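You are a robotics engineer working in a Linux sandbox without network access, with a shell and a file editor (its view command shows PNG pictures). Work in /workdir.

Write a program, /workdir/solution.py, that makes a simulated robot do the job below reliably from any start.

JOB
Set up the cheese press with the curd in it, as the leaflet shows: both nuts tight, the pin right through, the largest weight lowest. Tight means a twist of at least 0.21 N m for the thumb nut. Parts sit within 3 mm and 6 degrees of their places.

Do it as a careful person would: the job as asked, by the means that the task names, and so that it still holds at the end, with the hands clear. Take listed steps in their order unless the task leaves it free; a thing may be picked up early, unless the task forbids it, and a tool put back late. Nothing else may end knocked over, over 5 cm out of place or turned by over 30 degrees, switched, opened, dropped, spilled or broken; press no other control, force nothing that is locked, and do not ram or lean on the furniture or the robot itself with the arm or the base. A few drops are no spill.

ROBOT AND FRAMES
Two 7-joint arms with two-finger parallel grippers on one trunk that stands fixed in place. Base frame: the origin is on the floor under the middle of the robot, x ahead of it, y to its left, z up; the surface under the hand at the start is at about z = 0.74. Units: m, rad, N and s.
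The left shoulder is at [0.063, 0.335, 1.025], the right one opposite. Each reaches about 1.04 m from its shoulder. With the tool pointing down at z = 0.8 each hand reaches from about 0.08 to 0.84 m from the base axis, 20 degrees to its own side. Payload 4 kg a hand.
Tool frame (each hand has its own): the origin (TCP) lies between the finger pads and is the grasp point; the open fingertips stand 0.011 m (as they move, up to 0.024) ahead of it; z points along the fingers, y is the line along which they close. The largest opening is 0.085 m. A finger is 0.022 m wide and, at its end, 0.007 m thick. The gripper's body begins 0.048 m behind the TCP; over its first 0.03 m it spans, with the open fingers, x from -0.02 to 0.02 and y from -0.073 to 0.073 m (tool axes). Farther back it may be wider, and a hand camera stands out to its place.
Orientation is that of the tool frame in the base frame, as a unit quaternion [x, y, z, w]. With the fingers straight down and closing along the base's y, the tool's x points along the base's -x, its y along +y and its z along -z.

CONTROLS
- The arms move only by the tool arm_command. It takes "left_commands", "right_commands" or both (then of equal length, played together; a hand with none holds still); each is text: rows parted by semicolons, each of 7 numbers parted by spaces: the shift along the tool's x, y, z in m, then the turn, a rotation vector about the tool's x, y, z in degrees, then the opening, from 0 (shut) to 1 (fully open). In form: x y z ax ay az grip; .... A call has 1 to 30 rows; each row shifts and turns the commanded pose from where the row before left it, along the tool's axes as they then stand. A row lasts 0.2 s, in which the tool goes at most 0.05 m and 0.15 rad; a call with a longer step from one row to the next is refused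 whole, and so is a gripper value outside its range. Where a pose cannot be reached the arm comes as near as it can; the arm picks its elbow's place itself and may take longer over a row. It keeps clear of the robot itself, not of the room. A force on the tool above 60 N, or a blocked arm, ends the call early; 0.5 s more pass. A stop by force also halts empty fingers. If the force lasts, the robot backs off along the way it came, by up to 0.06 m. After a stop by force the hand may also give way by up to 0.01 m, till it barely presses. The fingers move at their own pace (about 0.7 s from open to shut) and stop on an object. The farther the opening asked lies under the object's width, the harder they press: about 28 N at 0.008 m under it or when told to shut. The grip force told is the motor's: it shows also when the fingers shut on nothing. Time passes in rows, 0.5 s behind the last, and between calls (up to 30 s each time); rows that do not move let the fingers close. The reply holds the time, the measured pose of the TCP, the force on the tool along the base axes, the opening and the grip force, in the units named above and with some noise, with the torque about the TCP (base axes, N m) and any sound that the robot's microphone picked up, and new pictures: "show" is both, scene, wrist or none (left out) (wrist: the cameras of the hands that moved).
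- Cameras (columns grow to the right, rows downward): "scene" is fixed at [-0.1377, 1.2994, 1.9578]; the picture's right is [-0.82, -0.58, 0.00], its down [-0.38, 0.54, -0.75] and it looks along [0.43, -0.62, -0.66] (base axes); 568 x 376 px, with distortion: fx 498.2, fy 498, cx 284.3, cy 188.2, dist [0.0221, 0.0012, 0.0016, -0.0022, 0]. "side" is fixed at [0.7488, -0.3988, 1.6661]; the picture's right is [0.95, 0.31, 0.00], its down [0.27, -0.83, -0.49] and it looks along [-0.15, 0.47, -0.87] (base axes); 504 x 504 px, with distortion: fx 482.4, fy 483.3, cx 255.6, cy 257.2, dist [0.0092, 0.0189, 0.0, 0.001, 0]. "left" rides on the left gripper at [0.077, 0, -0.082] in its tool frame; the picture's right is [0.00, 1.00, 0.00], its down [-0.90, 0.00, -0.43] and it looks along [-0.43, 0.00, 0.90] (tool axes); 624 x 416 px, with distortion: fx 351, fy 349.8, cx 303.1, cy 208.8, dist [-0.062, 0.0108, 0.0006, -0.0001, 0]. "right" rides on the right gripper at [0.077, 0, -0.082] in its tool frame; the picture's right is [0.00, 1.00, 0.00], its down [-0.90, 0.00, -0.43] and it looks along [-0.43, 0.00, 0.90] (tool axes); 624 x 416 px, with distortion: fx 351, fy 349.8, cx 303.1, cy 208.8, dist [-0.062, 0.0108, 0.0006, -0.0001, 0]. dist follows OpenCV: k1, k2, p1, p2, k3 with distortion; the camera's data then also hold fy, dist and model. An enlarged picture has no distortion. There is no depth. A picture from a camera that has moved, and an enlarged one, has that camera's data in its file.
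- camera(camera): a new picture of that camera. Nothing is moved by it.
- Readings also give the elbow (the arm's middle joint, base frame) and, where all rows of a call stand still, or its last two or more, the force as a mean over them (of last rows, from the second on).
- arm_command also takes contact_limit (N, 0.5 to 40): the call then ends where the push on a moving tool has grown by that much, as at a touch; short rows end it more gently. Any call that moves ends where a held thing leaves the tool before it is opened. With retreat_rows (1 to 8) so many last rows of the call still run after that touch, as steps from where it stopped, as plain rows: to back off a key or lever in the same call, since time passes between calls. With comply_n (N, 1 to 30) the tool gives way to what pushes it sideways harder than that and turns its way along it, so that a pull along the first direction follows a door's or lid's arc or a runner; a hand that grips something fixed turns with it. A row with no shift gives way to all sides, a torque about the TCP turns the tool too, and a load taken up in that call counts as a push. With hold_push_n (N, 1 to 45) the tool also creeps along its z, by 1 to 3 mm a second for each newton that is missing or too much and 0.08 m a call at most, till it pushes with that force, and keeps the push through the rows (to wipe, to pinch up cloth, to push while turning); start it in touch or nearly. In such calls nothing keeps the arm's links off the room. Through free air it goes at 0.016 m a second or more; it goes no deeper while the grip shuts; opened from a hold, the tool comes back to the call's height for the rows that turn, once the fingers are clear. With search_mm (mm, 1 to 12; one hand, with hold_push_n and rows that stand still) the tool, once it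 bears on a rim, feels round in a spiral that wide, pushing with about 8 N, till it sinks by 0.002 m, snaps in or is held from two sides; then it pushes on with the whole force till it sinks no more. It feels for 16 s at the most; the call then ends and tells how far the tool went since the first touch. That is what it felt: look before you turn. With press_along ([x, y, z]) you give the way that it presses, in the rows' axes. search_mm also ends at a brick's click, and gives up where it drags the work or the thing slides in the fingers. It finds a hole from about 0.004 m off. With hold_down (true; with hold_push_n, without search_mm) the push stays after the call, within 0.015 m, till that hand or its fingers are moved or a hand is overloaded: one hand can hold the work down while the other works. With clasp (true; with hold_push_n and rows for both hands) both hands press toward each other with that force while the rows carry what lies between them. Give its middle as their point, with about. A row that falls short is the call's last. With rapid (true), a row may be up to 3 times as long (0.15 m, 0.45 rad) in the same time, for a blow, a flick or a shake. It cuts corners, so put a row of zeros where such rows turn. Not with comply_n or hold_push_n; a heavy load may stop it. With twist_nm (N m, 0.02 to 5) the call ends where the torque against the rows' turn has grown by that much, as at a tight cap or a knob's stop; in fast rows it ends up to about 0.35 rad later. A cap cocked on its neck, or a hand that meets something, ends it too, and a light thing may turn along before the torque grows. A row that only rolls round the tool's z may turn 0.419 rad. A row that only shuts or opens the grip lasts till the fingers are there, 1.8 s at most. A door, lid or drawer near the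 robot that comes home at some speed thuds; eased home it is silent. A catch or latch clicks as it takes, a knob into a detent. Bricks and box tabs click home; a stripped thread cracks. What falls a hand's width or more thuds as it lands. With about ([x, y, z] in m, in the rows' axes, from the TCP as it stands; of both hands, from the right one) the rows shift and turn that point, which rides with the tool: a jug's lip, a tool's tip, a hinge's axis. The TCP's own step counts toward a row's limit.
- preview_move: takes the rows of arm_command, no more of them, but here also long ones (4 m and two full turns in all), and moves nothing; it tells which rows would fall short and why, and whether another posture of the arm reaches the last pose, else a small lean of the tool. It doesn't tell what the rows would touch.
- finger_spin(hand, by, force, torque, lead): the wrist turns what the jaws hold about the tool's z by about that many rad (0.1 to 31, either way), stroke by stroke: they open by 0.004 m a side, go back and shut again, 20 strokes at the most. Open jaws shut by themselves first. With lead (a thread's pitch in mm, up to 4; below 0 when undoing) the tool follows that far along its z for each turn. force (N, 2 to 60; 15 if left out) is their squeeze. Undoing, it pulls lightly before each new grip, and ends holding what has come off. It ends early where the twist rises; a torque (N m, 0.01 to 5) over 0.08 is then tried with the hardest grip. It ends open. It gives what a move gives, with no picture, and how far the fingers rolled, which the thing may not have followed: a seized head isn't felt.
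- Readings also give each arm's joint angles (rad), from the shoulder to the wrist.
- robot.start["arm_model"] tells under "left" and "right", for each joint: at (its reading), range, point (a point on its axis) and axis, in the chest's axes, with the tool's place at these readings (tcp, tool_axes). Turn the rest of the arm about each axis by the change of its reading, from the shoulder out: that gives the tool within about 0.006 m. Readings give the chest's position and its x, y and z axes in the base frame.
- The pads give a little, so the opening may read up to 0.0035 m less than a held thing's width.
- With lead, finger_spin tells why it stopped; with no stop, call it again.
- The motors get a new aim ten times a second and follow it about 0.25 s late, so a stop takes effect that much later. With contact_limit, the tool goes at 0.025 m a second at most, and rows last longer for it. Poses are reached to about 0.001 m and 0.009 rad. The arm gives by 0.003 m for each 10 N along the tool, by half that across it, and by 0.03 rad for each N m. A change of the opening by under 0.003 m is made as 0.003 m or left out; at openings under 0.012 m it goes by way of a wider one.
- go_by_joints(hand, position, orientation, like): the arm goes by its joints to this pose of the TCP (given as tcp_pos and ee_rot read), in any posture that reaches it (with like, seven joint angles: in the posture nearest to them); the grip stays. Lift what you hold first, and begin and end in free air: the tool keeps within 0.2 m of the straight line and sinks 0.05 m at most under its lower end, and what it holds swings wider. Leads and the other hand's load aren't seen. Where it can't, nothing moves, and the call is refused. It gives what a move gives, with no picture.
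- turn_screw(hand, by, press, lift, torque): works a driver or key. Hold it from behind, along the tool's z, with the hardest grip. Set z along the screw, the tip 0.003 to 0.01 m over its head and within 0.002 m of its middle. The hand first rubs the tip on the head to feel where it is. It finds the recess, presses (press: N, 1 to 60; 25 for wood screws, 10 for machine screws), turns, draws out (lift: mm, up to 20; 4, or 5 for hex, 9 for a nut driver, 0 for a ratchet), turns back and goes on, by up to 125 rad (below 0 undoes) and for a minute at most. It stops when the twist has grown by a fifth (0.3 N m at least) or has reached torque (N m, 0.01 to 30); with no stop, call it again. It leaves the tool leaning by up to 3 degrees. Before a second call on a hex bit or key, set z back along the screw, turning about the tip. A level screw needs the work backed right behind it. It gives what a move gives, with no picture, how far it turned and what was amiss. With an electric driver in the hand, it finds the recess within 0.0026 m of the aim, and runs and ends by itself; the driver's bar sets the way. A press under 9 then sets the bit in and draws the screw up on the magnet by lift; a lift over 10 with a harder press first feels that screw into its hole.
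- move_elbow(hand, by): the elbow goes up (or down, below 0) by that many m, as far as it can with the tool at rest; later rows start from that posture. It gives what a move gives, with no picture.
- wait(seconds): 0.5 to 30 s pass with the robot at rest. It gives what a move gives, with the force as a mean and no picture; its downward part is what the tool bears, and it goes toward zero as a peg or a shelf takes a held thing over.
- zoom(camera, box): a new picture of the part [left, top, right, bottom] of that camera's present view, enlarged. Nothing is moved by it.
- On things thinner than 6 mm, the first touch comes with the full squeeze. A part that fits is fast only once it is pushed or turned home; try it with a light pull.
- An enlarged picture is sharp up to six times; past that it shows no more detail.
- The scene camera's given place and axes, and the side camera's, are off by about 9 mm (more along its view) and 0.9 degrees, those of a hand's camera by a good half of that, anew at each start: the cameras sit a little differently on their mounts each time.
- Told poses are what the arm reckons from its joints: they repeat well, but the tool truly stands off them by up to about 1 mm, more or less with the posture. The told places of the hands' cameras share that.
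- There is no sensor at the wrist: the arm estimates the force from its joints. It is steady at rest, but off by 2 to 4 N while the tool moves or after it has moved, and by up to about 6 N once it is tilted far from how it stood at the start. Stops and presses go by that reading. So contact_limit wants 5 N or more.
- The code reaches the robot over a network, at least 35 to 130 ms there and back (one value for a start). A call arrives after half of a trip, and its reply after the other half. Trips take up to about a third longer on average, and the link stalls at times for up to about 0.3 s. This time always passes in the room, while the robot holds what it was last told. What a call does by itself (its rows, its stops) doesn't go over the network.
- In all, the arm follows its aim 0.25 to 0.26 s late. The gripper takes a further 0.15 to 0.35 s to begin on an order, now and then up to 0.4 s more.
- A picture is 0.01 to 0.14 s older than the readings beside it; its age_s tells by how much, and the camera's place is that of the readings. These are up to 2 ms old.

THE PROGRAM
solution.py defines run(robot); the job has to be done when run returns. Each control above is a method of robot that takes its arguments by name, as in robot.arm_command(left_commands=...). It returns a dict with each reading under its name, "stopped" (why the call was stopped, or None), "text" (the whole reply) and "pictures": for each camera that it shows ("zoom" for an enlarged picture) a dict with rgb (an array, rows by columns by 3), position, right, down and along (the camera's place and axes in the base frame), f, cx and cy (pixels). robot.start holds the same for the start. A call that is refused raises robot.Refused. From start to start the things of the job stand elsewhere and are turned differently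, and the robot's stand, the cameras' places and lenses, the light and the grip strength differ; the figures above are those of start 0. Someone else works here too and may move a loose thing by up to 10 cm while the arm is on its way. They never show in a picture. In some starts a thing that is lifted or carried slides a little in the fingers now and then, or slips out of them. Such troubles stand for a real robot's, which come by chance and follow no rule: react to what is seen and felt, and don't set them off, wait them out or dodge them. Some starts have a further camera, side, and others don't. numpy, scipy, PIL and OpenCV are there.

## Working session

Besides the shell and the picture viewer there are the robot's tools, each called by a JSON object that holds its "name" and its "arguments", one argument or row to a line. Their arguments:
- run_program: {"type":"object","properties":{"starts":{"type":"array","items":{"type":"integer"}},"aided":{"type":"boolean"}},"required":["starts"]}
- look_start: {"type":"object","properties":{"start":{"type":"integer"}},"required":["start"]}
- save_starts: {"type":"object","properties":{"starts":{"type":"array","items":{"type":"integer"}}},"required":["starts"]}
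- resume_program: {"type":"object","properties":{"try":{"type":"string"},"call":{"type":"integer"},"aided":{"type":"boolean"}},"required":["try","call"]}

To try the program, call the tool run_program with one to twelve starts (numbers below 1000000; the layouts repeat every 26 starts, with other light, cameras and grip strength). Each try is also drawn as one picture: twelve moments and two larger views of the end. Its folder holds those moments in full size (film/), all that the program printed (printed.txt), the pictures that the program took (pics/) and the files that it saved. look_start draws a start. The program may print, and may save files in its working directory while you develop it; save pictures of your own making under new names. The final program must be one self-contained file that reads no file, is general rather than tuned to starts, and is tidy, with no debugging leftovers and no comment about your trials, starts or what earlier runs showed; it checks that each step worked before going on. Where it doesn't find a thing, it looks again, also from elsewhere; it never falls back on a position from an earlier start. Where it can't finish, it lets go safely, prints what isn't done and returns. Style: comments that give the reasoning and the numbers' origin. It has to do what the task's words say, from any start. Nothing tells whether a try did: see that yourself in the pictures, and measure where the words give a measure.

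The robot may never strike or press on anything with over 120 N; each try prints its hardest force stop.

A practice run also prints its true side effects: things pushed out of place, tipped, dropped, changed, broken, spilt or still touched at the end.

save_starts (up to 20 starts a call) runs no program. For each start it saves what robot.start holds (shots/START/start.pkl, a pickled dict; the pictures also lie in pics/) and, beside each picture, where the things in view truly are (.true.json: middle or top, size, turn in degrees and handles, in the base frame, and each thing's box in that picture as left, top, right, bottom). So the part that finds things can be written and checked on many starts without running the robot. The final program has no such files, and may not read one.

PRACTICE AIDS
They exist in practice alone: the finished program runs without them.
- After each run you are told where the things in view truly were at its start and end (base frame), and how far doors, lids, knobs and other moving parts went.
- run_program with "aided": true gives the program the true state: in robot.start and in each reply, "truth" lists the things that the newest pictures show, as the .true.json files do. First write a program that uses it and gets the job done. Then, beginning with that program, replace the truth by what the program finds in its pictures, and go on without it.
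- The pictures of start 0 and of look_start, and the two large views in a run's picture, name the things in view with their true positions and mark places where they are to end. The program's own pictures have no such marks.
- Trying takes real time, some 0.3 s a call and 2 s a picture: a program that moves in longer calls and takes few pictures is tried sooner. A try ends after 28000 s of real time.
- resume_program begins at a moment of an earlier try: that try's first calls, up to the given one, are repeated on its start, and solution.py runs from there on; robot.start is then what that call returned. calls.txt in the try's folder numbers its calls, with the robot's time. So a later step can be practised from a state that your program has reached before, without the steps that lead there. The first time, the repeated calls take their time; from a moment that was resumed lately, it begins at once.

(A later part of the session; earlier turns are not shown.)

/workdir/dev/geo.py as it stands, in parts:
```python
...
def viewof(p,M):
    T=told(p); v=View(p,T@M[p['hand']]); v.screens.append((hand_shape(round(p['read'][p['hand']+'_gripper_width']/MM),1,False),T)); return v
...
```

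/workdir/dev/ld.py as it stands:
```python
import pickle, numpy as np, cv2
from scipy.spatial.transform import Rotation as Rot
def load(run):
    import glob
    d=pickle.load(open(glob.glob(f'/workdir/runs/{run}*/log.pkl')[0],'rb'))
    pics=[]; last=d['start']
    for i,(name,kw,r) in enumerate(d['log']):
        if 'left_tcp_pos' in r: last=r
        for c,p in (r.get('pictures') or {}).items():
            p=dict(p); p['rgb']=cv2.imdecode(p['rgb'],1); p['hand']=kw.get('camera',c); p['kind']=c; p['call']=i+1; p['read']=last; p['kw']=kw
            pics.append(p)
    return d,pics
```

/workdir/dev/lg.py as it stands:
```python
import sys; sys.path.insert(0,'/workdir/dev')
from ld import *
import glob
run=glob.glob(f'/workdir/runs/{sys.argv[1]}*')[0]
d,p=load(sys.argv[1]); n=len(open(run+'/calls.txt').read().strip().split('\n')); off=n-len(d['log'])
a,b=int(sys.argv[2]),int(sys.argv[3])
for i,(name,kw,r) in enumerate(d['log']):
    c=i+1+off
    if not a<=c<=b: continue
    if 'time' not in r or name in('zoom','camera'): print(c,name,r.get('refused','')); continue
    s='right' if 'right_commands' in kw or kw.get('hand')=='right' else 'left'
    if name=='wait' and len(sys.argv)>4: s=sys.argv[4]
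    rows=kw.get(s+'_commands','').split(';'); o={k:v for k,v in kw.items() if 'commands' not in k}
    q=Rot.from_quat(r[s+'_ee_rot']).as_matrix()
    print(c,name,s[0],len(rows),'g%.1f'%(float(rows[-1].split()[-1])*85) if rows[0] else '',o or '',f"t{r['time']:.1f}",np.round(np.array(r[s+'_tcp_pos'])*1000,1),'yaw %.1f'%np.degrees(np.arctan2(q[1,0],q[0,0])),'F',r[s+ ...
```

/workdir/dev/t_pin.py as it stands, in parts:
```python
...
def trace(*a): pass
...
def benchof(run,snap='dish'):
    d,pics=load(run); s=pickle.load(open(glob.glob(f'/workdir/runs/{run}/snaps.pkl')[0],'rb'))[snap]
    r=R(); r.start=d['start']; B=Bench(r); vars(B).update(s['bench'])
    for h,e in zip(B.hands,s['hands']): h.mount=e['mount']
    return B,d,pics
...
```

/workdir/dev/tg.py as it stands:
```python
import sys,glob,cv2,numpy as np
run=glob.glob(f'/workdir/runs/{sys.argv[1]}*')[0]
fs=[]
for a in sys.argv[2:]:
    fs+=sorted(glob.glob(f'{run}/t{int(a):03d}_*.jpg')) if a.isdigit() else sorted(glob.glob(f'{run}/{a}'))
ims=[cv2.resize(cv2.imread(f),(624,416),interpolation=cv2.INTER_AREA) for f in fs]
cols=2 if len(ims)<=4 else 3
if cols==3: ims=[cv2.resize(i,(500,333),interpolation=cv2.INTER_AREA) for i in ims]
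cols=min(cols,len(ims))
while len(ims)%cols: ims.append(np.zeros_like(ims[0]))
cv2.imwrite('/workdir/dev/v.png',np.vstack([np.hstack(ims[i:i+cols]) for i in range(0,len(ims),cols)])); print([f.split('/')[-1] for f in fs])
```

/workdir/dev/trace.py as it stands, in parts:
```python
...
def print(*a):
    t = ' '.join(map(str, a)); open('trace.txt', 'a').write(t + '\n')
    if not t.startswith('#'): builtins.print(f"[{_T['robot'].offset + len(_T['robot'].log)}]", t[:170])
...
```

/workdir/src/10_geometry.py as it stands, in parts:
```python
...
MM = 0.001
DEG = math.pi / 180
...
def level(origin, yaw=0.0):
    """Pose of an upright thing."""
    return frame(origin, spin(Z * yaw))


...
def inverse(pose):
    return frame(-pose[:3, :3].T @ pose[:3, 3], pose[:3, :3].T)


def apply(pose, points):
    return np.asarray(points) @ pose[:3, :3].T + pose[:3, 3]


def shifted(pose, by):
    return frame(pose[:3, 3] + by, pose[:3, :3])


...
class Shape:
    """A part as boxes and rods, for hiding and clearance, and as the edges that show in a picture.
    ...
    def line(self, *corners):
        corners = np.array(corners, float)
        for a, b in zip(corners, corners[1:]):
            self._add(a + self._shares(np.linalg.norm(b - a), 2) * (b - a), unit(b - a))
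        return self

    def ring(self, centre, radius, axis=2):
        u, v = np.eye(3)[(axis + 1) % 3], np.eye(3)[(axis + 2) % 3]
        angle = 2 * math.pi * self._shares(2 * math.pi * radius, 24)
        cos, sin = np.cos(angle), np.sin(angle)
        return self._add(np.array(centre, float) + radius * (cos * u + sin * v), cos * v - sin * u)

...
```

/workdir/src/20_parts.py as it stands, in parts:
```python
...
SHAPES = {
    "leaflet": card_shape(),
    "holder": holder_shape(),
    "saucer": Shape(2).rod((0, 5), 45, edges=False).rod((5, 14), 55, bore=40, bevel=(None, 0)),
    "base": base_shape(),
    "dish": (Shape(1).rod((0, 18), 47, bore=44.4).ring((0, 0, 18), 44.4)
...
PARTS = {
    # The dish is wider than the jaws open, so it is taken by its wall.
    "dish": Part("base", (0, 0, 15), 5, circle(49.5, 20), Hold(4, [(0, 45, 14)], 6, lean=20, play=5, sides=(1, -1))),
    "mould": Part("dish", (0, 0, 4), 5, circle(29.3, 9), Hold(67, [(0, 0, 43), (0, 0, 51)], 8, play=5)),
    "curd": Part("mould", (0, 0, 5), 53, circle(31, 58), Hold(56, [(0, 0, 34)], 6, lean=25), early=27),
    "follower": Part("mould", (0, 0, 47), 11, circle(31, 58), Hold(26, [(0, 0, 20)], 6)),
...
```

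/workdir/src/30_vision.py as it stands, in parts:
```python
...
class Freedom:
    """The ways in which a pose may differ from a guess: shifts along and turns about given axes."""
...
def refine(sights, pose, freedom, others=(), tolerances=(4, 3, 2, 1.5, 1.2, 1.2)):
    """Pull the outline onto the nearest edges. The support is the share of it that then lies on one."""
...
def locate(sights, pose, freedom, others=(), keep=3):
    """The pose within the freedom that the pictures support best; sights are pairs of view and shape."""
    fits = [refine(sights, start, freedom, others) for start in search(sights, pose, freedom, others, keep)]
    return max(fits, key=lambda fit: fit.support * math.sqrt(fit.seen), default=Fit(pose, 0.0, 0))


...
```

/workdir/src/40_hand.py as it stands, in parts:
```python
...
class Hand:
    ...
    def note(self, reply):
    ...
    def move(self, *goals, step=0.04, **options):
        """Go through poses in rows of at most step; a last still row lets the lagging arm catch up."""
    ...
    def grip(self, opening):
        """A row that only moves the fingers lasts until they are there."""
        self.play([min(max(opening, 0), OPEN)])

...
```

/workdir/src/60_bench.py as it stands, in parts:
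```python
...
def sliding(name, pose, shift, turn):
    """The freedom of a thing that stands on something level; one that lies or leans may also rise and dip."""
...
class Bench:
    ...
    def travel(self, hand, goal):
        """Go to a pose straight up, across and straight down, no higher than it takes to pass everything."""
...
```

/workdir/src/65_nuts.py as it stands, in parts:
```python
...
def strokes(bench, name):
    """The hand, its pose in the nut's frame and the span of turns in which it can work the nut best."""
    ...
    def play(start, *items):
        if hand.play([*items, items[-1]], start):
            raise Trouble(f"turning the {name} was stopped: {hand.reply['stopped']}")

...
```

View /workdir/runs/033_start4/film.png

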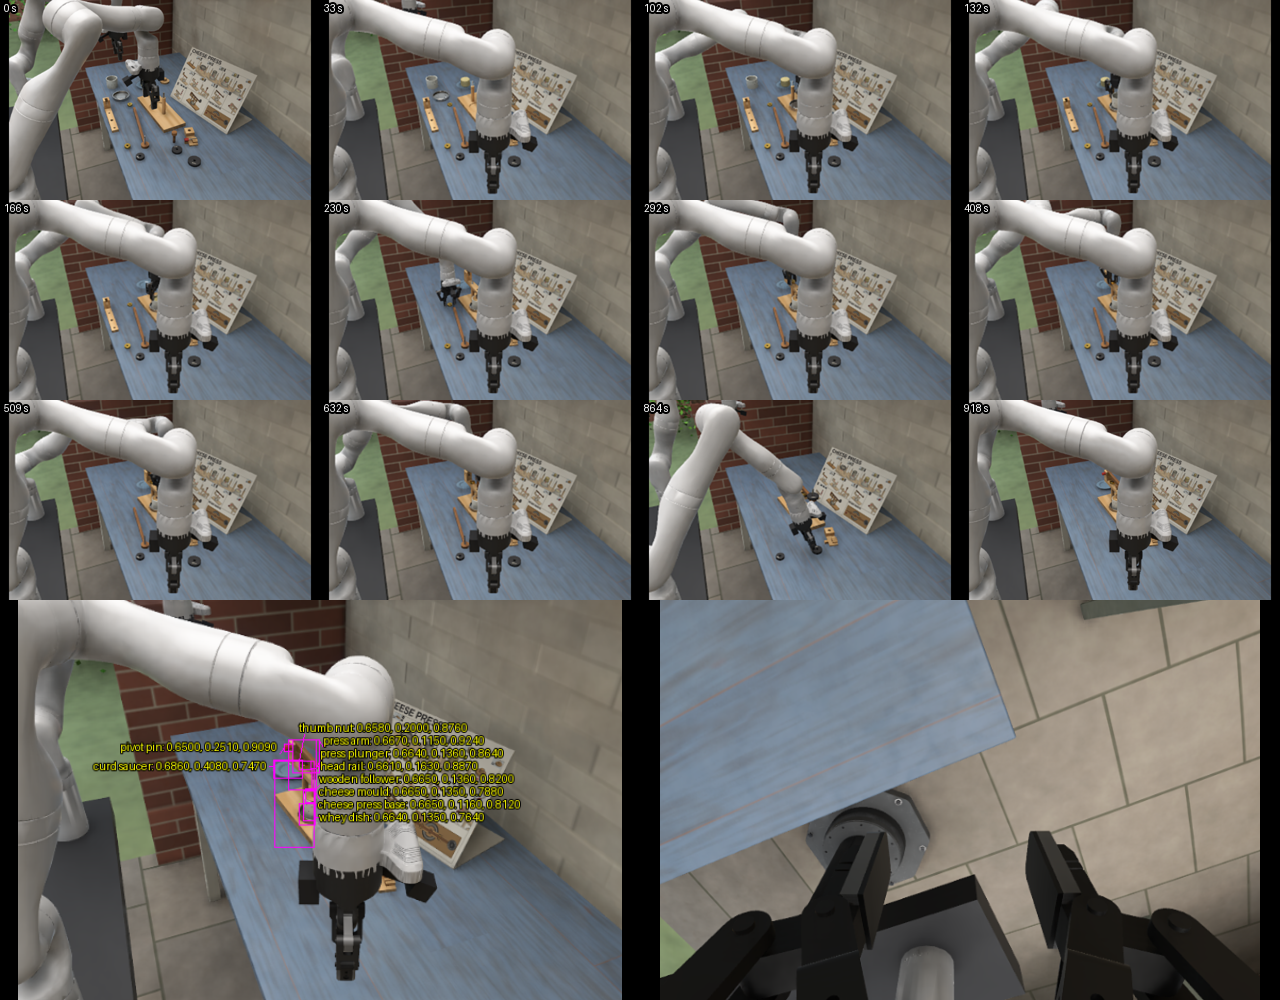

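```bash
cd /workdir; python dev/lg.py 033_start10 52 56 | cut -c1-330; python dev/lg.py 033_start4 377 380 | cut -c1-330; grep -E "survey (pin|.* weight)" runs/033_start4/trace.txt runs/033_start25/trace.txt | tail -9;  python dev/lg.py 033_start25 446 449 | cut -c1-330; grep -E " arm" runs/033_start4/trace.txt | cut -c1-200; python - <<'E'
import sys; sys.path.insert(0,'/workdir/dev')
from ld import *
d,p=load('033_start14')
for i,(n,kw,r) in enumerate(d['log'][28:46]): print(n,r.get('left_wrist_torque'),r.get('left_ft_force'),end=' | ')
print([r['text'] for n,kw,r in d['log'] if n=='wait'][0])
E
```

```text
52 arm_command l 1 g55.0  t120.0 [574.9 564.9 802.1] yaw -15.0 F [0.4, -1.2, -1.1] T [0.29, 0.01, 0.36] w66.4 21.9  
53 arm_command l 5 g55.0  t121.6 [574.9 565.5 827. ] yaw -15.0 F [0.2, -0.8, -1.8] T [0.11, 0.07, 0.14] w66.4 21.9  
54 arm_command l 18 g55.0  t123.6 [612.5 393.  889. ] yaw -29.6 F [-0.7, -1.2, -0.2] T [0.19, -0.17, 0.12] w55.2 0.2 stopped in row 8 (left hand): the held thing left the tool; the commanded pose is now the measured one {'stopped in row 8 (left hand)': 'the held thing left the tool; the commanded pose is now the measured one'}
55 arm_command l 1 g77.0  t124.8 [612.7 393.1 888.7] yaw -29.6 F [1.2, -0.6, -0.6] T [0.15, 0.01, 0.11] w77.2 0.1  
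56 arm_command l 1 g77.0  t125.6 [612.7 393.1 888.7] yaw -29.6 F [1.4, -0.6, -0.8] T [0.15, 0.03, 0.11] w77.2 0.1  
377 arm_command r 1 g3.0  t729.2 [ 691.  -152.1  779.8] yaw -11.6 F [0.9, -0.3, 2.4] T [0.13, 0.18, 0.11] w14.9 29.0  
378 arm_command r 5 g3.0  t730.8 [ 691.2 -152.2  805. ] yaw -11.6 F [0.5, -0.6, -0.3] T [0.01, 0.02, 0.02] w14.9 28.8  
379 arm_command r 21 g3.0  t735.2 [512.9 144.4 808.1] yaw 83.8 F [1.0, -0.6, -0.1] T [-0.02, 0.1, 0.01] w2.7 0.1 stopped in row 19 (right hand): the held thing left the tool; the commanded pose is now the measured one {'stopped in row 19 (right hand)': 'the held thing left the tool; the commanded pose is now the measured one'}
380 arm_command r 1 g27.0  t736.5 [512.8 144.6 808. ] yaw 83.8 F [0.6, -0.3, 0.1] T [-0.09, -0.01, -0.02] w26.8 0.0  
runs/033_start4/trace.txt:#407 survey pin: 0.62 672 [495.0 131.4 747.8] yaw 60 tilt 89
runs/033_start25/trace.txt:#25 survey large weight: 0.68 1925 [674.5 -297.1 740.0] yaw 0 tilt 0
runs/033_start25/trace.txt:#25 survey middle weight: 0.70 1711 [523.1 -181.8 740.0] yaw 0 tilt 0
runs/033_start25/trace.txt:#25 survey small weight: 0.76 754 [461.6 -265.8 740.0] yaw 0 tilt 0
runs/033_start25/trace.txt:#25 survey pin: 0.59 1479 [695.9 -206.9 746.6] yaw -25 tilt 96
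runs/033_start25/trace.txt:#25 survey pin: 0.59 1479 [695.9 -206.9 746.6] yaw -25 tilt 96
runs/033_start25/trace.txt:#379 survey pin: 0.68 658 [695.4 -206.9 748.3] yaw 97 tilt 90
runs/033_start25/trace.txt:#396 survey pin: 0.74 719 [499.6 110.0 747.8] yaw -90 tilt 89
runs/033_start25/trace.txt:#455 survey middle weight: 0.64 851 [538.6 -159.9 740.0] yaw 0 tilt 0
446 arm_command r 1 g33.0  t863.0 [ 523.6 -180.9  765.4] yaw -30.4 F [0.9, -1.0, 0.0] T [0.06, 0.07, 0.09] w45.2 20.7  
447 arm_command r 5 g33.0  t864.6 [ 523.5 -180.9  790.5] yaw -30.4 F [1.1, 0.1, -3.3] T [-0.09, -0.17, 0.0] w45.2 20.8  
448 arm_command r 13 g33.0  t866.2 [ 556.1 -130.   890.2] yaw -29.4 F [0.2, 0.7, -0.3] T [-0.1, -0.09, -0.05] w33.2 0.0 stopped in row 6 (right hand): the held thing left the tool; the commanded pose is now the measured one {'stopped in row 6 (right hand)': 'the held thing left the tool; the commanded pose is now the measured on
449 arm_command r 1 g61.0  t867.6 [ 555.9 -129.6  890. ] yaw -29.4 F [0.3, -1.1, 0.1] T [0.17, -0.04, 0.03] w61.2 0.1  
#25 survey arm: 0.81 2718 [543.0 166.0 740.0] yaw -97 tilt 0
#327 plan arm: left direct cost 0.0 lean 0 take [530.0 43.1 -108.7] put [651.0 76.3 -108.0]
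#330 measure arm: 0.95 527 [0.1 -0.3 0.0] [0.0 0.0 -0.0] z 0.0 tilt 0.0
#332 measure arm: 0.83 288 [-0.1 -0.3 0.0] [0.0 0.0 -0.1] z 0.0 tilt 0.0
#333 at arm: t 653 off [0.0 -0.2 0.2] [0.0 0.0 0.0] F [0.8 -1.4 0.5] w 28.4 sq 0 
#334 shut arm: t 654 off [0.1 -0.3 0.2] [0.0 0.0 0.0] F [1.0 -1.5 0.7] w 12.0 sq 28 
#337 held arm: 0.72 116 [1.0 0.1 -15.0] [0.0 -5.6 -0.0] z 230.9 tilt 5.6
#339 held arm: 0.75 119 [0.0 -0.1 1.6] [-0.0 -0.1 0.0] z 189.1 tilt 0.1
#343 over arm: t 666 off [-0.3 -0.2 -0.3] [0.0 0.0 -0.1] F [1.1 -0.3 -1.6] w 12.0 sq 29 
#344 in arm: t 671 off [0.6 -0.7 3.7] [-0.9 -0.0 -0.2] F [1.5 -0.7 4.0] w 12.0 sq 28  3.7
#345 held arm: 0.90 95 [0.7 -0.0 6.7] [0.0 1.4 -0.0] z 154.4 tilt 0.5
#345 true arm: t 671 off [0.7 -2.3 -2.2] [0.5 0.1 -0.2] F [1.5 -0.7 4.0] w 12.0 sq 28 
the arm stuck 4 mm short of its seat
#348 held arm: 0.74 121 [0.1 0.2 -0.8] [0.0 -0.1 0.0] z 228.8 tilt 0.1
#350 held arm: 0.81 121 [0.1 -0.3 -0.3] [0.0 -0.3 -0.0] z 191.3 tilt 0.4
#351 over arm: t 679 off [-0.3 -0.2 0.3] [0.1 -0.4 -0.2] F [1.8 -0.6 -1.1] w 12.0 sq 29 
#352 in arm: t 684 off [0.3 0.4 3.7] [-0.8 -0.0 0.1] F [0.3 -1.9 2.7] w 12.0 sq 29  3.7
#353 held arm: 0.78 119 [-0.2 0.2 -0.3] [-0.0 -0.1 0.0] z 157.8 tilt 0.9
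#353 true arm: t 684 off [0.8 -2.8 2.9] [-0.9 -0.0 0.1] F [0.3 -1.9 2.7] w 12.0 sq 29 
the arm stuck 4 mm short of its seat
#356 held arm: 0.79 155 [-1.8 0.0 12.3] [-0.0 6.9 -0.0] z 232.9 tilt 7.1
#358 held arm: 0.70 152 [-0.0 0.0 -0.3] [0.0 -0.0 0.0] z 192.4 tilt 0.1
#359 over arm: t 692 off [0.1 -0.1 -0.6] [0.1 0.0 0.2] F [1.8 -0.6 0.4] w 12.0 sq 29 
#360 in arm: t 697 off [-0.2 -0.0 1.7] [0.4 0.0 0.2] F [0.7 -0.2 3.3] w 12.0 sq 29  1.7
#361 held arm: 0.71 121 [-0.0 -0.1 0.7] [-0.0 -0.0 0.0] z 156.5 tilt 0.4
#361 true arm: t 697 off [1.1 -4.0 0.0] [0.4 0.0 0.2] F [0.7 -0.2 3.3] w 12.0 sq 29 
#362 back arm: t 698 off [1.0 -0.6 -0.8] [0.4 0.0 0.2] F [1.3 -1.1 1.6] w 12.0 sq 29 
#365 measure arm: 0.84 309 [1.3 -0.4 0.0] [0.0 0.0 0.3] z 156.0 tilt 0.0
#436 measure arm: 0.95 330 [1.8 -0.2 0.0] [0.0 0.0 0.8] z 156.0 tilt 0.0
#454 measure arm: 0.76 231 [-0.2 -1.0 0.0] [0.0 0.0 -0.2] z 156.0 tilt 0.0
#472 measure arm: 0.82 113 [0.5 0.2 0.0] [0.0 0.0 -0.3] z 156.0 tilt 0.0
zoom None None | arm_command [-0.02, 0.1, 0.11] [1.7, -1.0, 1.9] | zoom None None | arm_command [-0.03, 0.1, 0.11] [1.7, -0.9, 1.8] | arm_command [-0.01, -0.56, -0.18] [-2.2, -0.6, -0.2] | arm_command [0.14, -0.16, -0.04] [-1.4, -2.1, 0.6] | zoom None None | arm_command [0.26, -0.24, -0.16] [-1.4, -3.4, 1.3] | zoom None None | arm_command [0.26, -0.27, -0.16] [-1.6, -3.4, 1.3] | arm_command [-0.01, -0.29, 0.14] [-1.7, -0.4, 1.2] | zoom None None | arm_command [-0.08, -0.26, -0.15] [-1.4, -0.6, 0.0] | zoom None None | arm_command [0.1, -0.68, -0.2] [-3.4, -2.4, 2.0] | arm_command [0.08, -0.71, -0.19] [-3.7, -2.4, 1.7] | arm_command [-0.09, -0.2, -0.13] [-1.7, -0.5, -2.4] | arm_command [-0.22, -0.68, -0.08] [-4.1, 0.1, 0.7] | time: 171.6
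left_tcp_pos: [0.7375, 0.3777, 0.7938]
left_ee_rot: [0.794, 0.608, 0.002, 0.0]
left_ft_force: [-2.1, -2.1, 4.7]
left_mean force: [-2.16, -2.1, 4.67]
left_wrist_torque: [0.15, -0.4, -0.01]
left_gripper_width: 0.0491
left_grasp_force: 4.7
left_joint angles: [0.054, 1.143, 0.389, 0.775, -0.367, 1.272, -1.08]
left_elbow: [0.4431, 0.3151, 1.1971]
right_tcp_pos: [0.4409, -0.54, 1.0535]
right_ee_rot: [0.98, -0.197, -0.001, -0.001]
right_ft_force: [0.7, 0.9, 1.0]
right_mean force: [0.66, 0.97, 0.93]
right_wrist_torque: [0.02, 0.02, -0.05]
right_gripper_width: 0.0853
right_grasp_force: 0.1
right_joint angles: [-0.361, 0.305, 0.204, 1.471, -0.065, 1.374, 0.173]
right_elbow: [0.1782, -0.38, 1.4262]
chest position: [0.0, -0.0001, 1.0247]
chest axes: [[1.0, 0.0, 0.0001], [0.0, 1.0, 0.0], [-0.0001, 0.0, 1.0]]
```

```bash
cd /workdir; python dev/tg.py 033_start14 't*_34[79]_*' 't*_35[26]_*'
```

```text
['t065_347_held_arm.jpg', 't066_347_measure_rail.jpg', 't067_349_held_arm.jpg', 't068_352_held_arm.jpg', 't069_356_measure_arm.jpg']
```

View /workdir/dev/v.png

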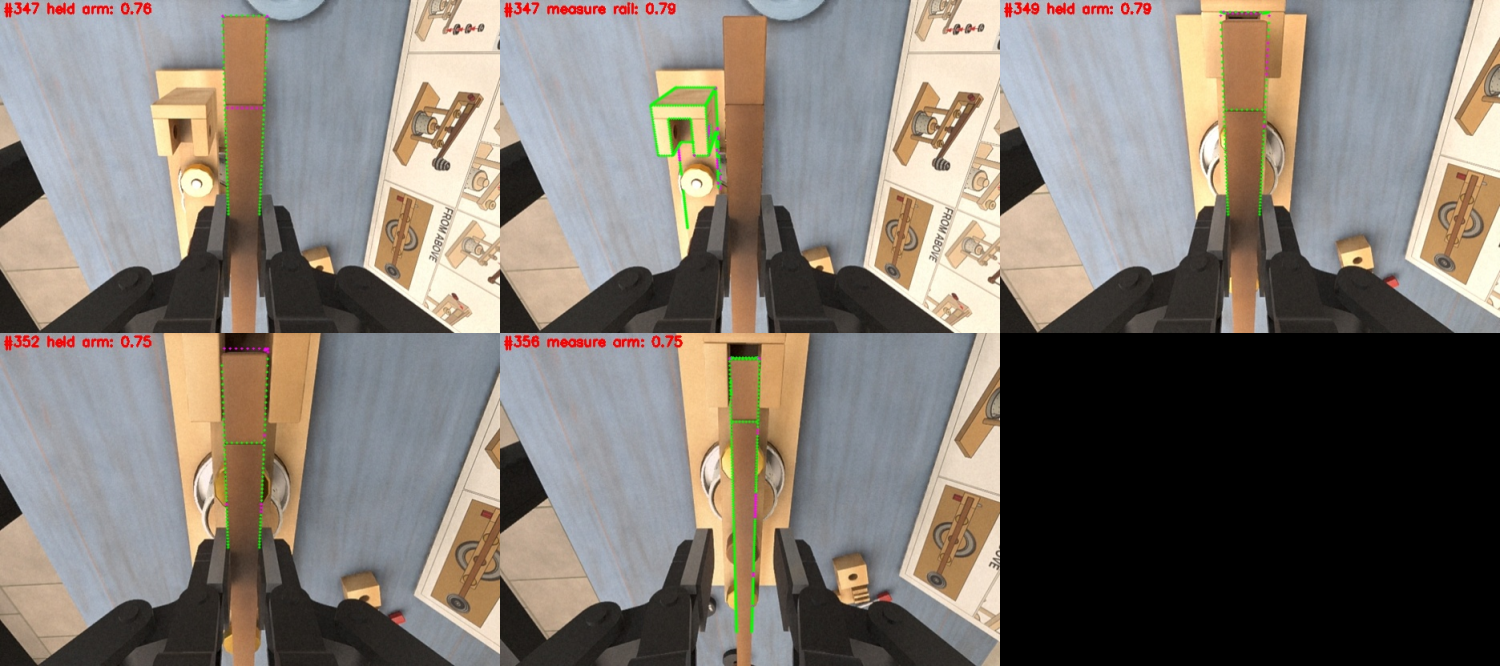

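```bash
cd /workdir; cat > dev/sl.py <<'E'
import re,sys,glob
for f in sorted(sum([glob.glob(f'/workdir/runs/{a}*/trace.txt') for a in sys.argv[1:]],[])):
    for l in open(f):
        m=re.match(r'#(\d+) held (.*): (\S+) (\d+) \[(.*?)\] \[(.*?)\]',l)
        if m:
            s=list(map(float,m[5].split())); r=list(map(float,m[6].split()))
            if max(map(abs,s))>1.5 or max(map(abs,r))>2.5 or float(m[3])<.5: print(f.split('/')[-2],l.strip()[:100])
E
python dev/sl.py 033; cat dev/ld.py
cat > /tmp/t.py <<'E'
exec(open('/workdir/dev/t_pin.py').read().split("if __name__")[0])
for run,calls in (('033_start14',(340,342)),('033_start4',(330,332)),('033_start25',None)):
    B,d,pics=benchof(run,'arm'); M={h.side:h.mount for h in B.hands}
    if not calls: calls=[int(l[1:].split()[0]) for l in open(f'/workdir/runs/{run}/trace.txt') if 'measure arm' in l][:2]
    vs=[viewof(p,M) for p in pics if p['call'] in calls]; sh=SHAPES['arm']
    P=locate([(v,sh) for v in vs],B.poses['arm'],sliding('arm',B.poses['arm'],4*MM,.03)).pose
    for v in vs:
        o=''
        for nm,s,dirn in (('end',Shape(.5).line((-11.5,-5,24),(-11.5,5,24)),X),('sh',Shape(.5).line((13,-5,24),(13,5,24)),X),('eye',Shape(.5).ring((0,6,12),4.77,axis=1).ring((0,-6,12),4.77,axis=1),X),('pan',Shape(1).ring((267.5,0,12),18),X),
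                          ('L',Shape(.5).line((-10,6,24),(11,6,24)),Y),('R',Shape(.5).line((-10,-6,24),(11,-6,24)),Y),('L2',Shape(1).line((20,6,23.6),(60,6,21.5)),Y),('R2',Shape(1).line((20,-6,23.6),(60,-6,21.5)),Y)):
            if nm=='eye': continue
            f=refine([(v,s)],P,Freedom([P[:3,:3]@dirn*3*MM]),(),(6,4,3,2,2))
            o+=' %s %.2f(%.1f)'%(nm,(inverse(P)@f.pose)[:3,3]@dirn/MM,f.support)
        print(run,(apply(inverse(P),v.eye)/MM).round(),o)
E
python /tmp/t.py
```

```text
033_start14 #161 held first nut: 0.89 206 [0.4 0.0 1.7] [0.0 0.3 0.0] z 195.2 tilt 0.1
033_start14 #349 held arm: 0.79 144 [0.4 -0.0 4.5] [-0.0 4.0 -0.0] z 196.8 tilt 4.0
033_start25 #90 held curd: 0.77 366 [-1.0 -0.0 1.9] [0.1 -0.4 -0.0] z 137.0 tilt 0.1
033_start25 #365 held arm: 0.76 142 [-1.5 -0.0 1.8] [-0.0 0.8 -0.0] z 222.6 tilt 0.9
033_start25 #465 held middle weight: 0.74 341 [0.6 -0.0 -1.6] [-0.0 -0.2 0.0] z 274.0 tilt 0.3
033_start4 #337 held arm: 0.72 116 [1.0 0.1 -15.0] [0.0 -5.6 -0.0] z 230.9 tilt 5.6
033_start4 #339 held arm: 0.75 119 [0.0 -0.1 1.6] [-0.0 -0.1 0.0] z 189.1 tilt 0.1
033_start4 #345 held arm: 0.90 95 [0.7 -0.0 6.7] [0.0 1.4 -0.0] z 154.4 tilt 0.5
033_start4 #356 held arm: 0.79 155 [-1.8 0.0 12.3] [-0.0 6.9 -0.0] z 232.9 tilt 7.1
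033_start4 #454 held middle weight: 0.89 322 [0.5 0.1 -1.6] [0.0 0.1 -0.0] z 248.1 tilt 0.4
import pickle, numpy as np, cv2
from scipy.spatial.transform import Rotation as Rot
def load(run):
    import glob
    d=pickle.load(open(glob.glob(f'/workdir/runs/{run}*/log.pkl')[0],'rb'))
    pics=[]; last=d['start']
    for i,(name,kw,r) in enumerate(d['log']):
        if 'left_tcp_pos' in r: last=r
        for c,p in (r.get('pictures') or {}).items():
            p=dict(p); p['rgb']=cv2.imdecode(p['rgb'],1); p['hand']=kw.get('camera',c); p['kind']=c; p['call']=i+1; p['read']=last; p['kw']=kw
            pics.append(p)
    return d,pics
033_start14 [ 84.  -0. 176.]  end 0.00(0.0) sh 0.00(0.0) pan 0.08(0.9) L 0.00(0.0) R 0.00(0.0) L2 0.00(0.0) R2 0.00(0.0)
033_start14 [ -5.   0. 131.]  end -0.65(0.9) sh -1.27(0.8) pan 0.00(0.0) L -0.04(1.0) R 0.11(1.0) L2 0.28(0.9) R2 -0.32(0.9)
033_start4 [ 73.  -0. 208.]  end 0.00(0.0) sh 0.00(0.0) pan -0.31(0.9) L 0.00(0.0) R 0.00(0.0) L2 0.10(1.0) R2 -0.13(1.0)
033_start4 [ -9.   2. 129.]  end 0.12(0.9) sh -0.59(1.0) pan 0.00(0.0) L -0.06(1.0) R 0.05(1.0) L2 0.20(0.8) R2 -0.21(0.8)
033_start25 [ 71.  -0. 209.]  end 0.00(0.0) sh 0.00(0.0) pan -0.24(0.9) L 0.00(0.0) R 0.00(0.0) L2 0.17(1.0) R2 -0.11(1.0)
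033_start25 [ -9.  -1. 135.]  end 0.13(1.0) sh -0.47(0.8) pan 0.00(0.0) L -0.17(1.0) R -0.03(1.0) L2 0.04(0.8) R2 -0.23(0.9)
```

```bash
cd /workdir; cat dev/rs.py; cat > dev/x_exp.py <<'E'
def experiment(bench, name):
    name = 'second nut'
    hand, tool, low, span = strokes(bench, name); hold, seat = PARTS[name].holds[0], bench.poses[name]
    def at(turn, down=0.0): return shifted(seat, -down * Z) @ level(0, low + span - turn) @ tool
    hand.grip(hold.opening); bench.travel(hand, at(0, -25 * MM)); hand.move(at(0), step=8 * MM)
    o = []
    for w in (26.5, 25.5, 24.5, 23, 21, 18, 0):
        hand.grip(w * MM); hand.note(hand.robot.wait(seconds=.6)); o.append(f'{w}:{hand.width / MM:.1f}/{hand.squeeze:.0f}'); hand.grip(hold.opening)
    print(*o)
    for shut, firm in ((24 * MM, 8 * MM), (0, 10 * MM)):
        hand.play([at(0), shut, at(0, firm), at(0, firm)]); o = []; turns = np.arange(0, 170, 7) * DEG
        for a, b in zip(turns, turns[1:]):
            hand.play([at(b, firm)] * 2, at(a, firm)); o.append(f'{hand.torque[2]:.2f}/{hand.width / MM:.1f}')
            if 'sound' in hand.reply['text']: o.append(str(hand.reply.get('sound')))
        print(*o[:12]); print(*o[12:]); print(hand.force, hand.squeeze)
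        hand.play([at(b, 2.4 * MM), hold.opening, at(b)], at(b, firm)); hand.move(at(0))
    hand.move(shifted(hand.pose, .06 * Z))
E
python - <<'E'
import pickle
s=pickle.load(open('/workdir/runs/033_start14/snaps.pkl','rb'))['plunger']; pickle.dump(('exp',s),open('/workdir/dev/resume.pkl','wb')); print(s['call'])
E
sed -i "s/^    vars(bench).setdefault('press'.*$//" dev/x_job.py; dev/b
```

```text
import sys,pickle,glob
run=glob.glob(f'/workdir/runs/{sys.argv[1]}*')[0]
S=pickle.load(open(run+'/snaps.pkl','rb'))
if len(sys.argv)<3: print({k:v['call'] for k,v in S.items()})
else:
    pickle.dump((sys.argv[2],S[sys.argv[2]]),open('/workdir/dev/resume.pkl','wb')); print('resume',run.split('/')[-1],'call',S[sys.argv[2]]['call'])
318
1722 solution.py
```

{"name": "resume_program", "arguments": {
  "try": "033_start14",
  "call": 318
}}

```text
start 14: the program ran to its end; ended at 741 s after 79 calls; force stops 0; side effects: none; picture: runs/034_start14/film.png
truly, at the start (base frame, m): cheese press base middle [0.636, 0.121, 0.812], turned -94.0 degrees; whey dish middle [0.58, 0.354, 0.749], turned -91.0 degrees; cheese mould middle [0.772, 0.212, 0.769], turned -156.0 degrees; round of curd middle [0.737, 0.379, 0.766], turned -78.0 degrees; wooden follower middle [0.443, 0.38, 0.754], turned 10.0 degrees; head rail middle [0.448, 0.217, 0.772], turned -78.0 degrees; press plunger middle [0.487, -0.147, 0.771], turned -122.0 degrees; press arm middle [0.53, 0.097, 0.769], turned -90.0 degrees; pivot pin middle [0.834, -0.104, 0.747], turned 119.0 degrees; large iron weight middle [0.599, -0.257, 0.746], turned 25.0 degrees; middle iron weight middle [0.554, -0.097, 0.746], turned 102.0 degrees; small iron weight middle [0.487, -0.262, 0.746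], turned -122.0 degrees; thumb nut middle [0.539, 0.484, 0.747], turned -105.0 degrees; thumb nut middle [0.442, -0.096, 0.747], turned -18.0 degrees; curd saucer middle [0.737, 0.379, 0.747], turned -78.0 degrees
truly, at the end (base frame, m): cheese press base middle [0.636, 0.122, 0.812], turned -94.0 degrees; whey dish middle [0.638, 0.142, 0.764], turned -128.0 degrees; cheese mould middle [0.638, 0.142, 0.788], turned 154.0 degrees; round of curd middle [0.64, 0.143, 0.785], turned -96.0 degrees; wooden follower middle [0.639, 0.142, 0.82], turned -9.0 degrees; head rail middle [0.64, 0.168, 0.887], turned -94.0 degrees; press plunger middle [0.487, -0.147, 0.771], turned -122.0 degrees; press arm middle [0.53, 0.097, 0.769], turned -90.0 degrees; pivot pin middle [0.834, -0.104, 0.747], turned 119.0 degrees; large iron weight middle [0.599, -0.257, 0.746], turned 25.0 degrees; middle iron weight middle [0.554, -0.097, 0.746], turned 102.0 degrees; small iron weight middle [0.487, -0.262, 0.746], turned -122.0 degrees; thumb nut middle [0.633, 0.078, 0.876], turned 171.0 degrees; thumb nut middle [0.642, 0.205, 0.876], turned -16.0 degrees; pin holder middle [0.786, -0.057, 0.753], turned -76.0 degrees; leaflet middle [0.964, 0.161, 0.873], turned -90.0 degrees
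[342] 26.5:26.8/0 25.5:26.0/0 24.5:26.0/17 23:26.0/18 21:26.0/30 18:26.0/44 0:26.0/45
[367] 0.22/26.8 0.19/27.6 -0.06/28.1 -0.14/27.6 -0.21/27.3 -0.19/26.0 -0.07/26.5 0.03/27.3 -0.15/27.6 -0.22/28.1 -0.20/27.6 -0.13/26.8
[367] 0.05/26.0 0.26/26.8 0.17/27.6 -0.10/28.1 -0.20/27.6 -0.15/27.3 -0.32/26.0 0.14/26.5 0.15/27.3 0.09/27.6 0.01/28.1 -0.12/27.6
[367] [-5.3 -2.4  8.9] 20.6
[394] 0.31/26.5 0.45/27.3 0.19/27.6 0.20/27.6 0.05/27.3 -0.28/26.5 0.32/26.0 0.52/26.8 0.21/27.6 0.17/28.1 -0.07/27.6 -0.39/27.3
[394] -0.11/26.0 0.27/26.5 0.43/27.3 0.11/27.6 0.08/27.6 -0.03/27.3 -0.20/26.5 0.40/26.0 0.33/26.8 0.36/27.6 0.24/28.1 0.06/27.6
[394] [-6.6 -3.5 12. ] 44.8
```

```bash
cd /workdir; grep -h "text.*nut" runs/033_start{4,25}/trace.txt | sed 's/\/[0-9]* / /g; s/text//' | cut -c1-260
```

```text
#142  first nut: left lean 0 span 60
#183  first nut: -0.08/27.6 -0.04/27.6 -0.13/27.6 -0.23/27.6 -0.11/27.6 sq 29 twist 0.07 slips 0
#191  first nut: -0.13/26.0 -0.16/26.0 -0.14/26.0 -0.02/26.0 -0.05/26.0 sq 27 twist 0.10 slips 0
#199  first nut: -0.06/27.6 -0.02/27.6 0.07/27.6 -0.03/27.6 -0.13/27.6 sq 29 twist 0.15 slips 0
#207  first nut: 0.06/27.6 -0.05/27.6 -0.07/27.6 -0.01/27.6 -0.02/27.6 sq 29 twist 0.18 slips 0
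#215  first nut: 0.07/26.0 0.23/26.0 0.37/27.2 0.07/28.1 -0.06/27.2 sq 29 twist 0.38 slips 1
#221  first nut: -0.19/27.6 0.09/26.0 0.44/26.8 sq 29 twist 0.48 slips 1
#244  second nut: left lean 0 span 180
#273  second nut: 0.13/25.6 -0.08/25.6 0.01/25.6 -0.10/25.6 -0.15/25.6 0.01/25.6 -0.04/25.6 0.03/25.6 -0.06/25.6 -0.02/25.6 0.00/25.6 -0.08/25.6 -0.08/25.6 -0.03/25.6 -0.05/25.6 sq 29 twist 0.16 slips 0
#291  second nut: -0.07/25.6 0.04/25.6 -0.02/25.6 0.04/25.6 0.09/25.6 0.03/26.0 -0.07/26.0 -0.11/26.0 -0.04/26.0 0.01/26.0 -0.07/26.0 0.06/26.0 0.00/26.0 -0.05/26.0 0.14/26.0 sq 29 twist 0.20 slips 0
#304  second nut: 0.26/26.0 0.09/27.2 0.28/28.1 0.08/27.2 0.24/25.6 0.29/27.2 0.12/28.1 -0.11/27.2 0.11/25.6 0.42/27.2 sq 28 twist 0.40 slips 3
#161  first nut: left lean 0 span 60
#202  first nut: -0.04/26.0 -0.13/26.0 -0.13/26.0 -0.19/26.0 -0.15/26.0 sq 20 twist 0.06 slips 0
#210  first nut: -0.14/27.6 -0.14/25.6 0.01/25.6 0.00/25.6 0.00/25.6 sq 20 twist 0.15 slips 0
#218  first nut: -0.02/27.6 -0.15/27.6 -0.15/25.6 -0.12/25.6 -0.01/25.6 sq 21 twist 0.15 slips 0
#226  first nut: -0.13/27.6 -0.06/27.6 -0.04/27.6 -0.05/27.2 -0.03/25.6 sq 20 twist 0.14 slips 0
#234  first nut: -0.10/26.8 -0.16/26.0 -0.03/26.0 -0.03/25.6 -0.11/25.6 sq 21 twist 0.14 slips 0
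#242  first nut: -0.17/25.6 0.10/25.6 0.26/26.0 0.21/27.2 0.12/27.6 sq 21 twist 0.36 slips 1
#250  first nut: 0.05/27.6 0.04/27.6 0.03/26.8 0.27/26.4 0.14/27.6 sq 21 twist 0.39 slips 3
#274  second nut: left lean 0 span 180
#303  second nut: -0.13/26.0 -0.09/26.0 -0.02/26.0 -0.04/26.0 -0.03/26.0 -0.11/26.0 -0.10/26.0 -0.11/26.0 -0.11/26.0 -0.07/26.0 -0.09/26.0 0.00/25.6 -0.14/25.6 -0.06/26.0 -0.09/26.0 sq 21 twist 0.10 slips 0
#321  second nut: -0.11/26.0 -0.08/26.0 -0.01/26.0 -0.06/26.0 -0.14/26.0 -0.10/26.0 -0.12/26.0 -0.15/26.0 -0.02/26.0 -0.01/26.0 -0.15/26.0 -0.01/26.0 -0.08/26.0 -0.06/26.0 0.04/26.0 sq 21 twist 0.13 slips 0
#334  second nut: 0.19/26.4 0.08/27.6 0.11/28.1 -0.09/26.8 0.20/26.4 0.12/27.6 0.06/28.1 -0.12/27.2 0.16/25.6 0.17/27.2 sq 21 twist 0.30 slips 3
```

```bash
cd /workdir; cp -r src /tmp/src_bak1; grep -h "curd:.* sq " runs/033*/trace.txt | cut -c1-150; ls runs/033_start4 | grep -v jpg; python - <<'E'
import sys; sys.path.insert(0,'/workdir/dev')
from ld import *
d,p=load('033_start10'); ims=[q['rgb'][:,:,::-1] for q in p if 57<=q['call']<=61]
cv2.imwrite('/workdir/dev/v.png',np.hstack([cv2.resize(i,(750,500)) for i in ims]))
E
```

```text
#83 at curd: t 168 off [-0.1 -0.1 0.2] [0.3 0.0 -0.1] F [0.0 -1.1 1.7] w 72.3 sq 0 
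#85 shut curd: t 172 off [-0.3 0.0 1.0] [0.1 -0.2 -0.1] F [-2.1 -2.1 4.7] w 49.1 sq 5 
#95 over curd: t 184 off [-0.1 0.3 -0.3] [0.3 0.2 -0.2] F [-3.0 -2.8 0.0] w 48.9 sq 4 
#96 in curd: t 187 off [0.9 -0.0 -0.1] [-0.3 0.2 -0.2] F [-1.6 -0.6 0.2] w 48.9 sq 4  -0.1
#97 true curd: t 187 off [0.8 -0.1 26.7] [-0.5 0.3 -0.2] F [-1.6 -0.6 0.2] w 48.9 sq 4 
#85 at curd: t 168 off [0.4 -0.4 -0.4] [0.0 0.0 0.1] F [1.4 1.3 1.8] w 72.1 sq 0 
#87 shut curd: t 172 off [0.4 -0.2 0.3] [0.0 0.0 0.1] F [1.7 1.2 3.1] w 50.8 sq 3 
#97 over curd: t 185 off [0.2 0.4 -0.1] [-0.4 -0.4 -0.3] F [-0.8 0.0 0.9] w 50.4 sq 2 
#98 in curd: t 188 off [0.1 0.8 -0.1] [0.0 0.4 0.0] F [0.5 0.8 0.4] w 50.4 sq 2  -0.1
#99 true curd: t 188 off [0.1 0.8 26.8] [-0.3 0.3 0.0] F [0.5 0.8 0.4] w 50.4 sq 2 
#73 at curd: t 149 off [-0.3 0.0 0.1] [0.4 -0.3 -0.3] F [0.6 0.3 1.3] w 72.4 sq 0 
#75 shut curd: t 152 off [-0.2 0.1 -0.1] [0.3 -0.2 -0.3] F [0.9 0.2 1.7] w 50.0 sq 3 
#81 over curd: t 161 off [-0.1 -0.0 -0.0] [-0.4 0.2 -0.3] F [-0.1 -0.5 0.7] w 50.0 sq 2 
#82 in curd: t 164 off [-0.2 -0.0 0.2] [0.2 0.0 0.2] F [0.6 -0.1 -0.4] w 50.0 sq 3  0.2
#83 true curd: t 164 off [-0.2 0.1 27.0] [0.4 0.1 0.3] F [0.6 -0.1 -0.4] w 50.0 sq 3 
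calls.txt
film
film.png
log.pkl
pics
printed.txt
snaps.pkl
solution.py
trace.txt
```

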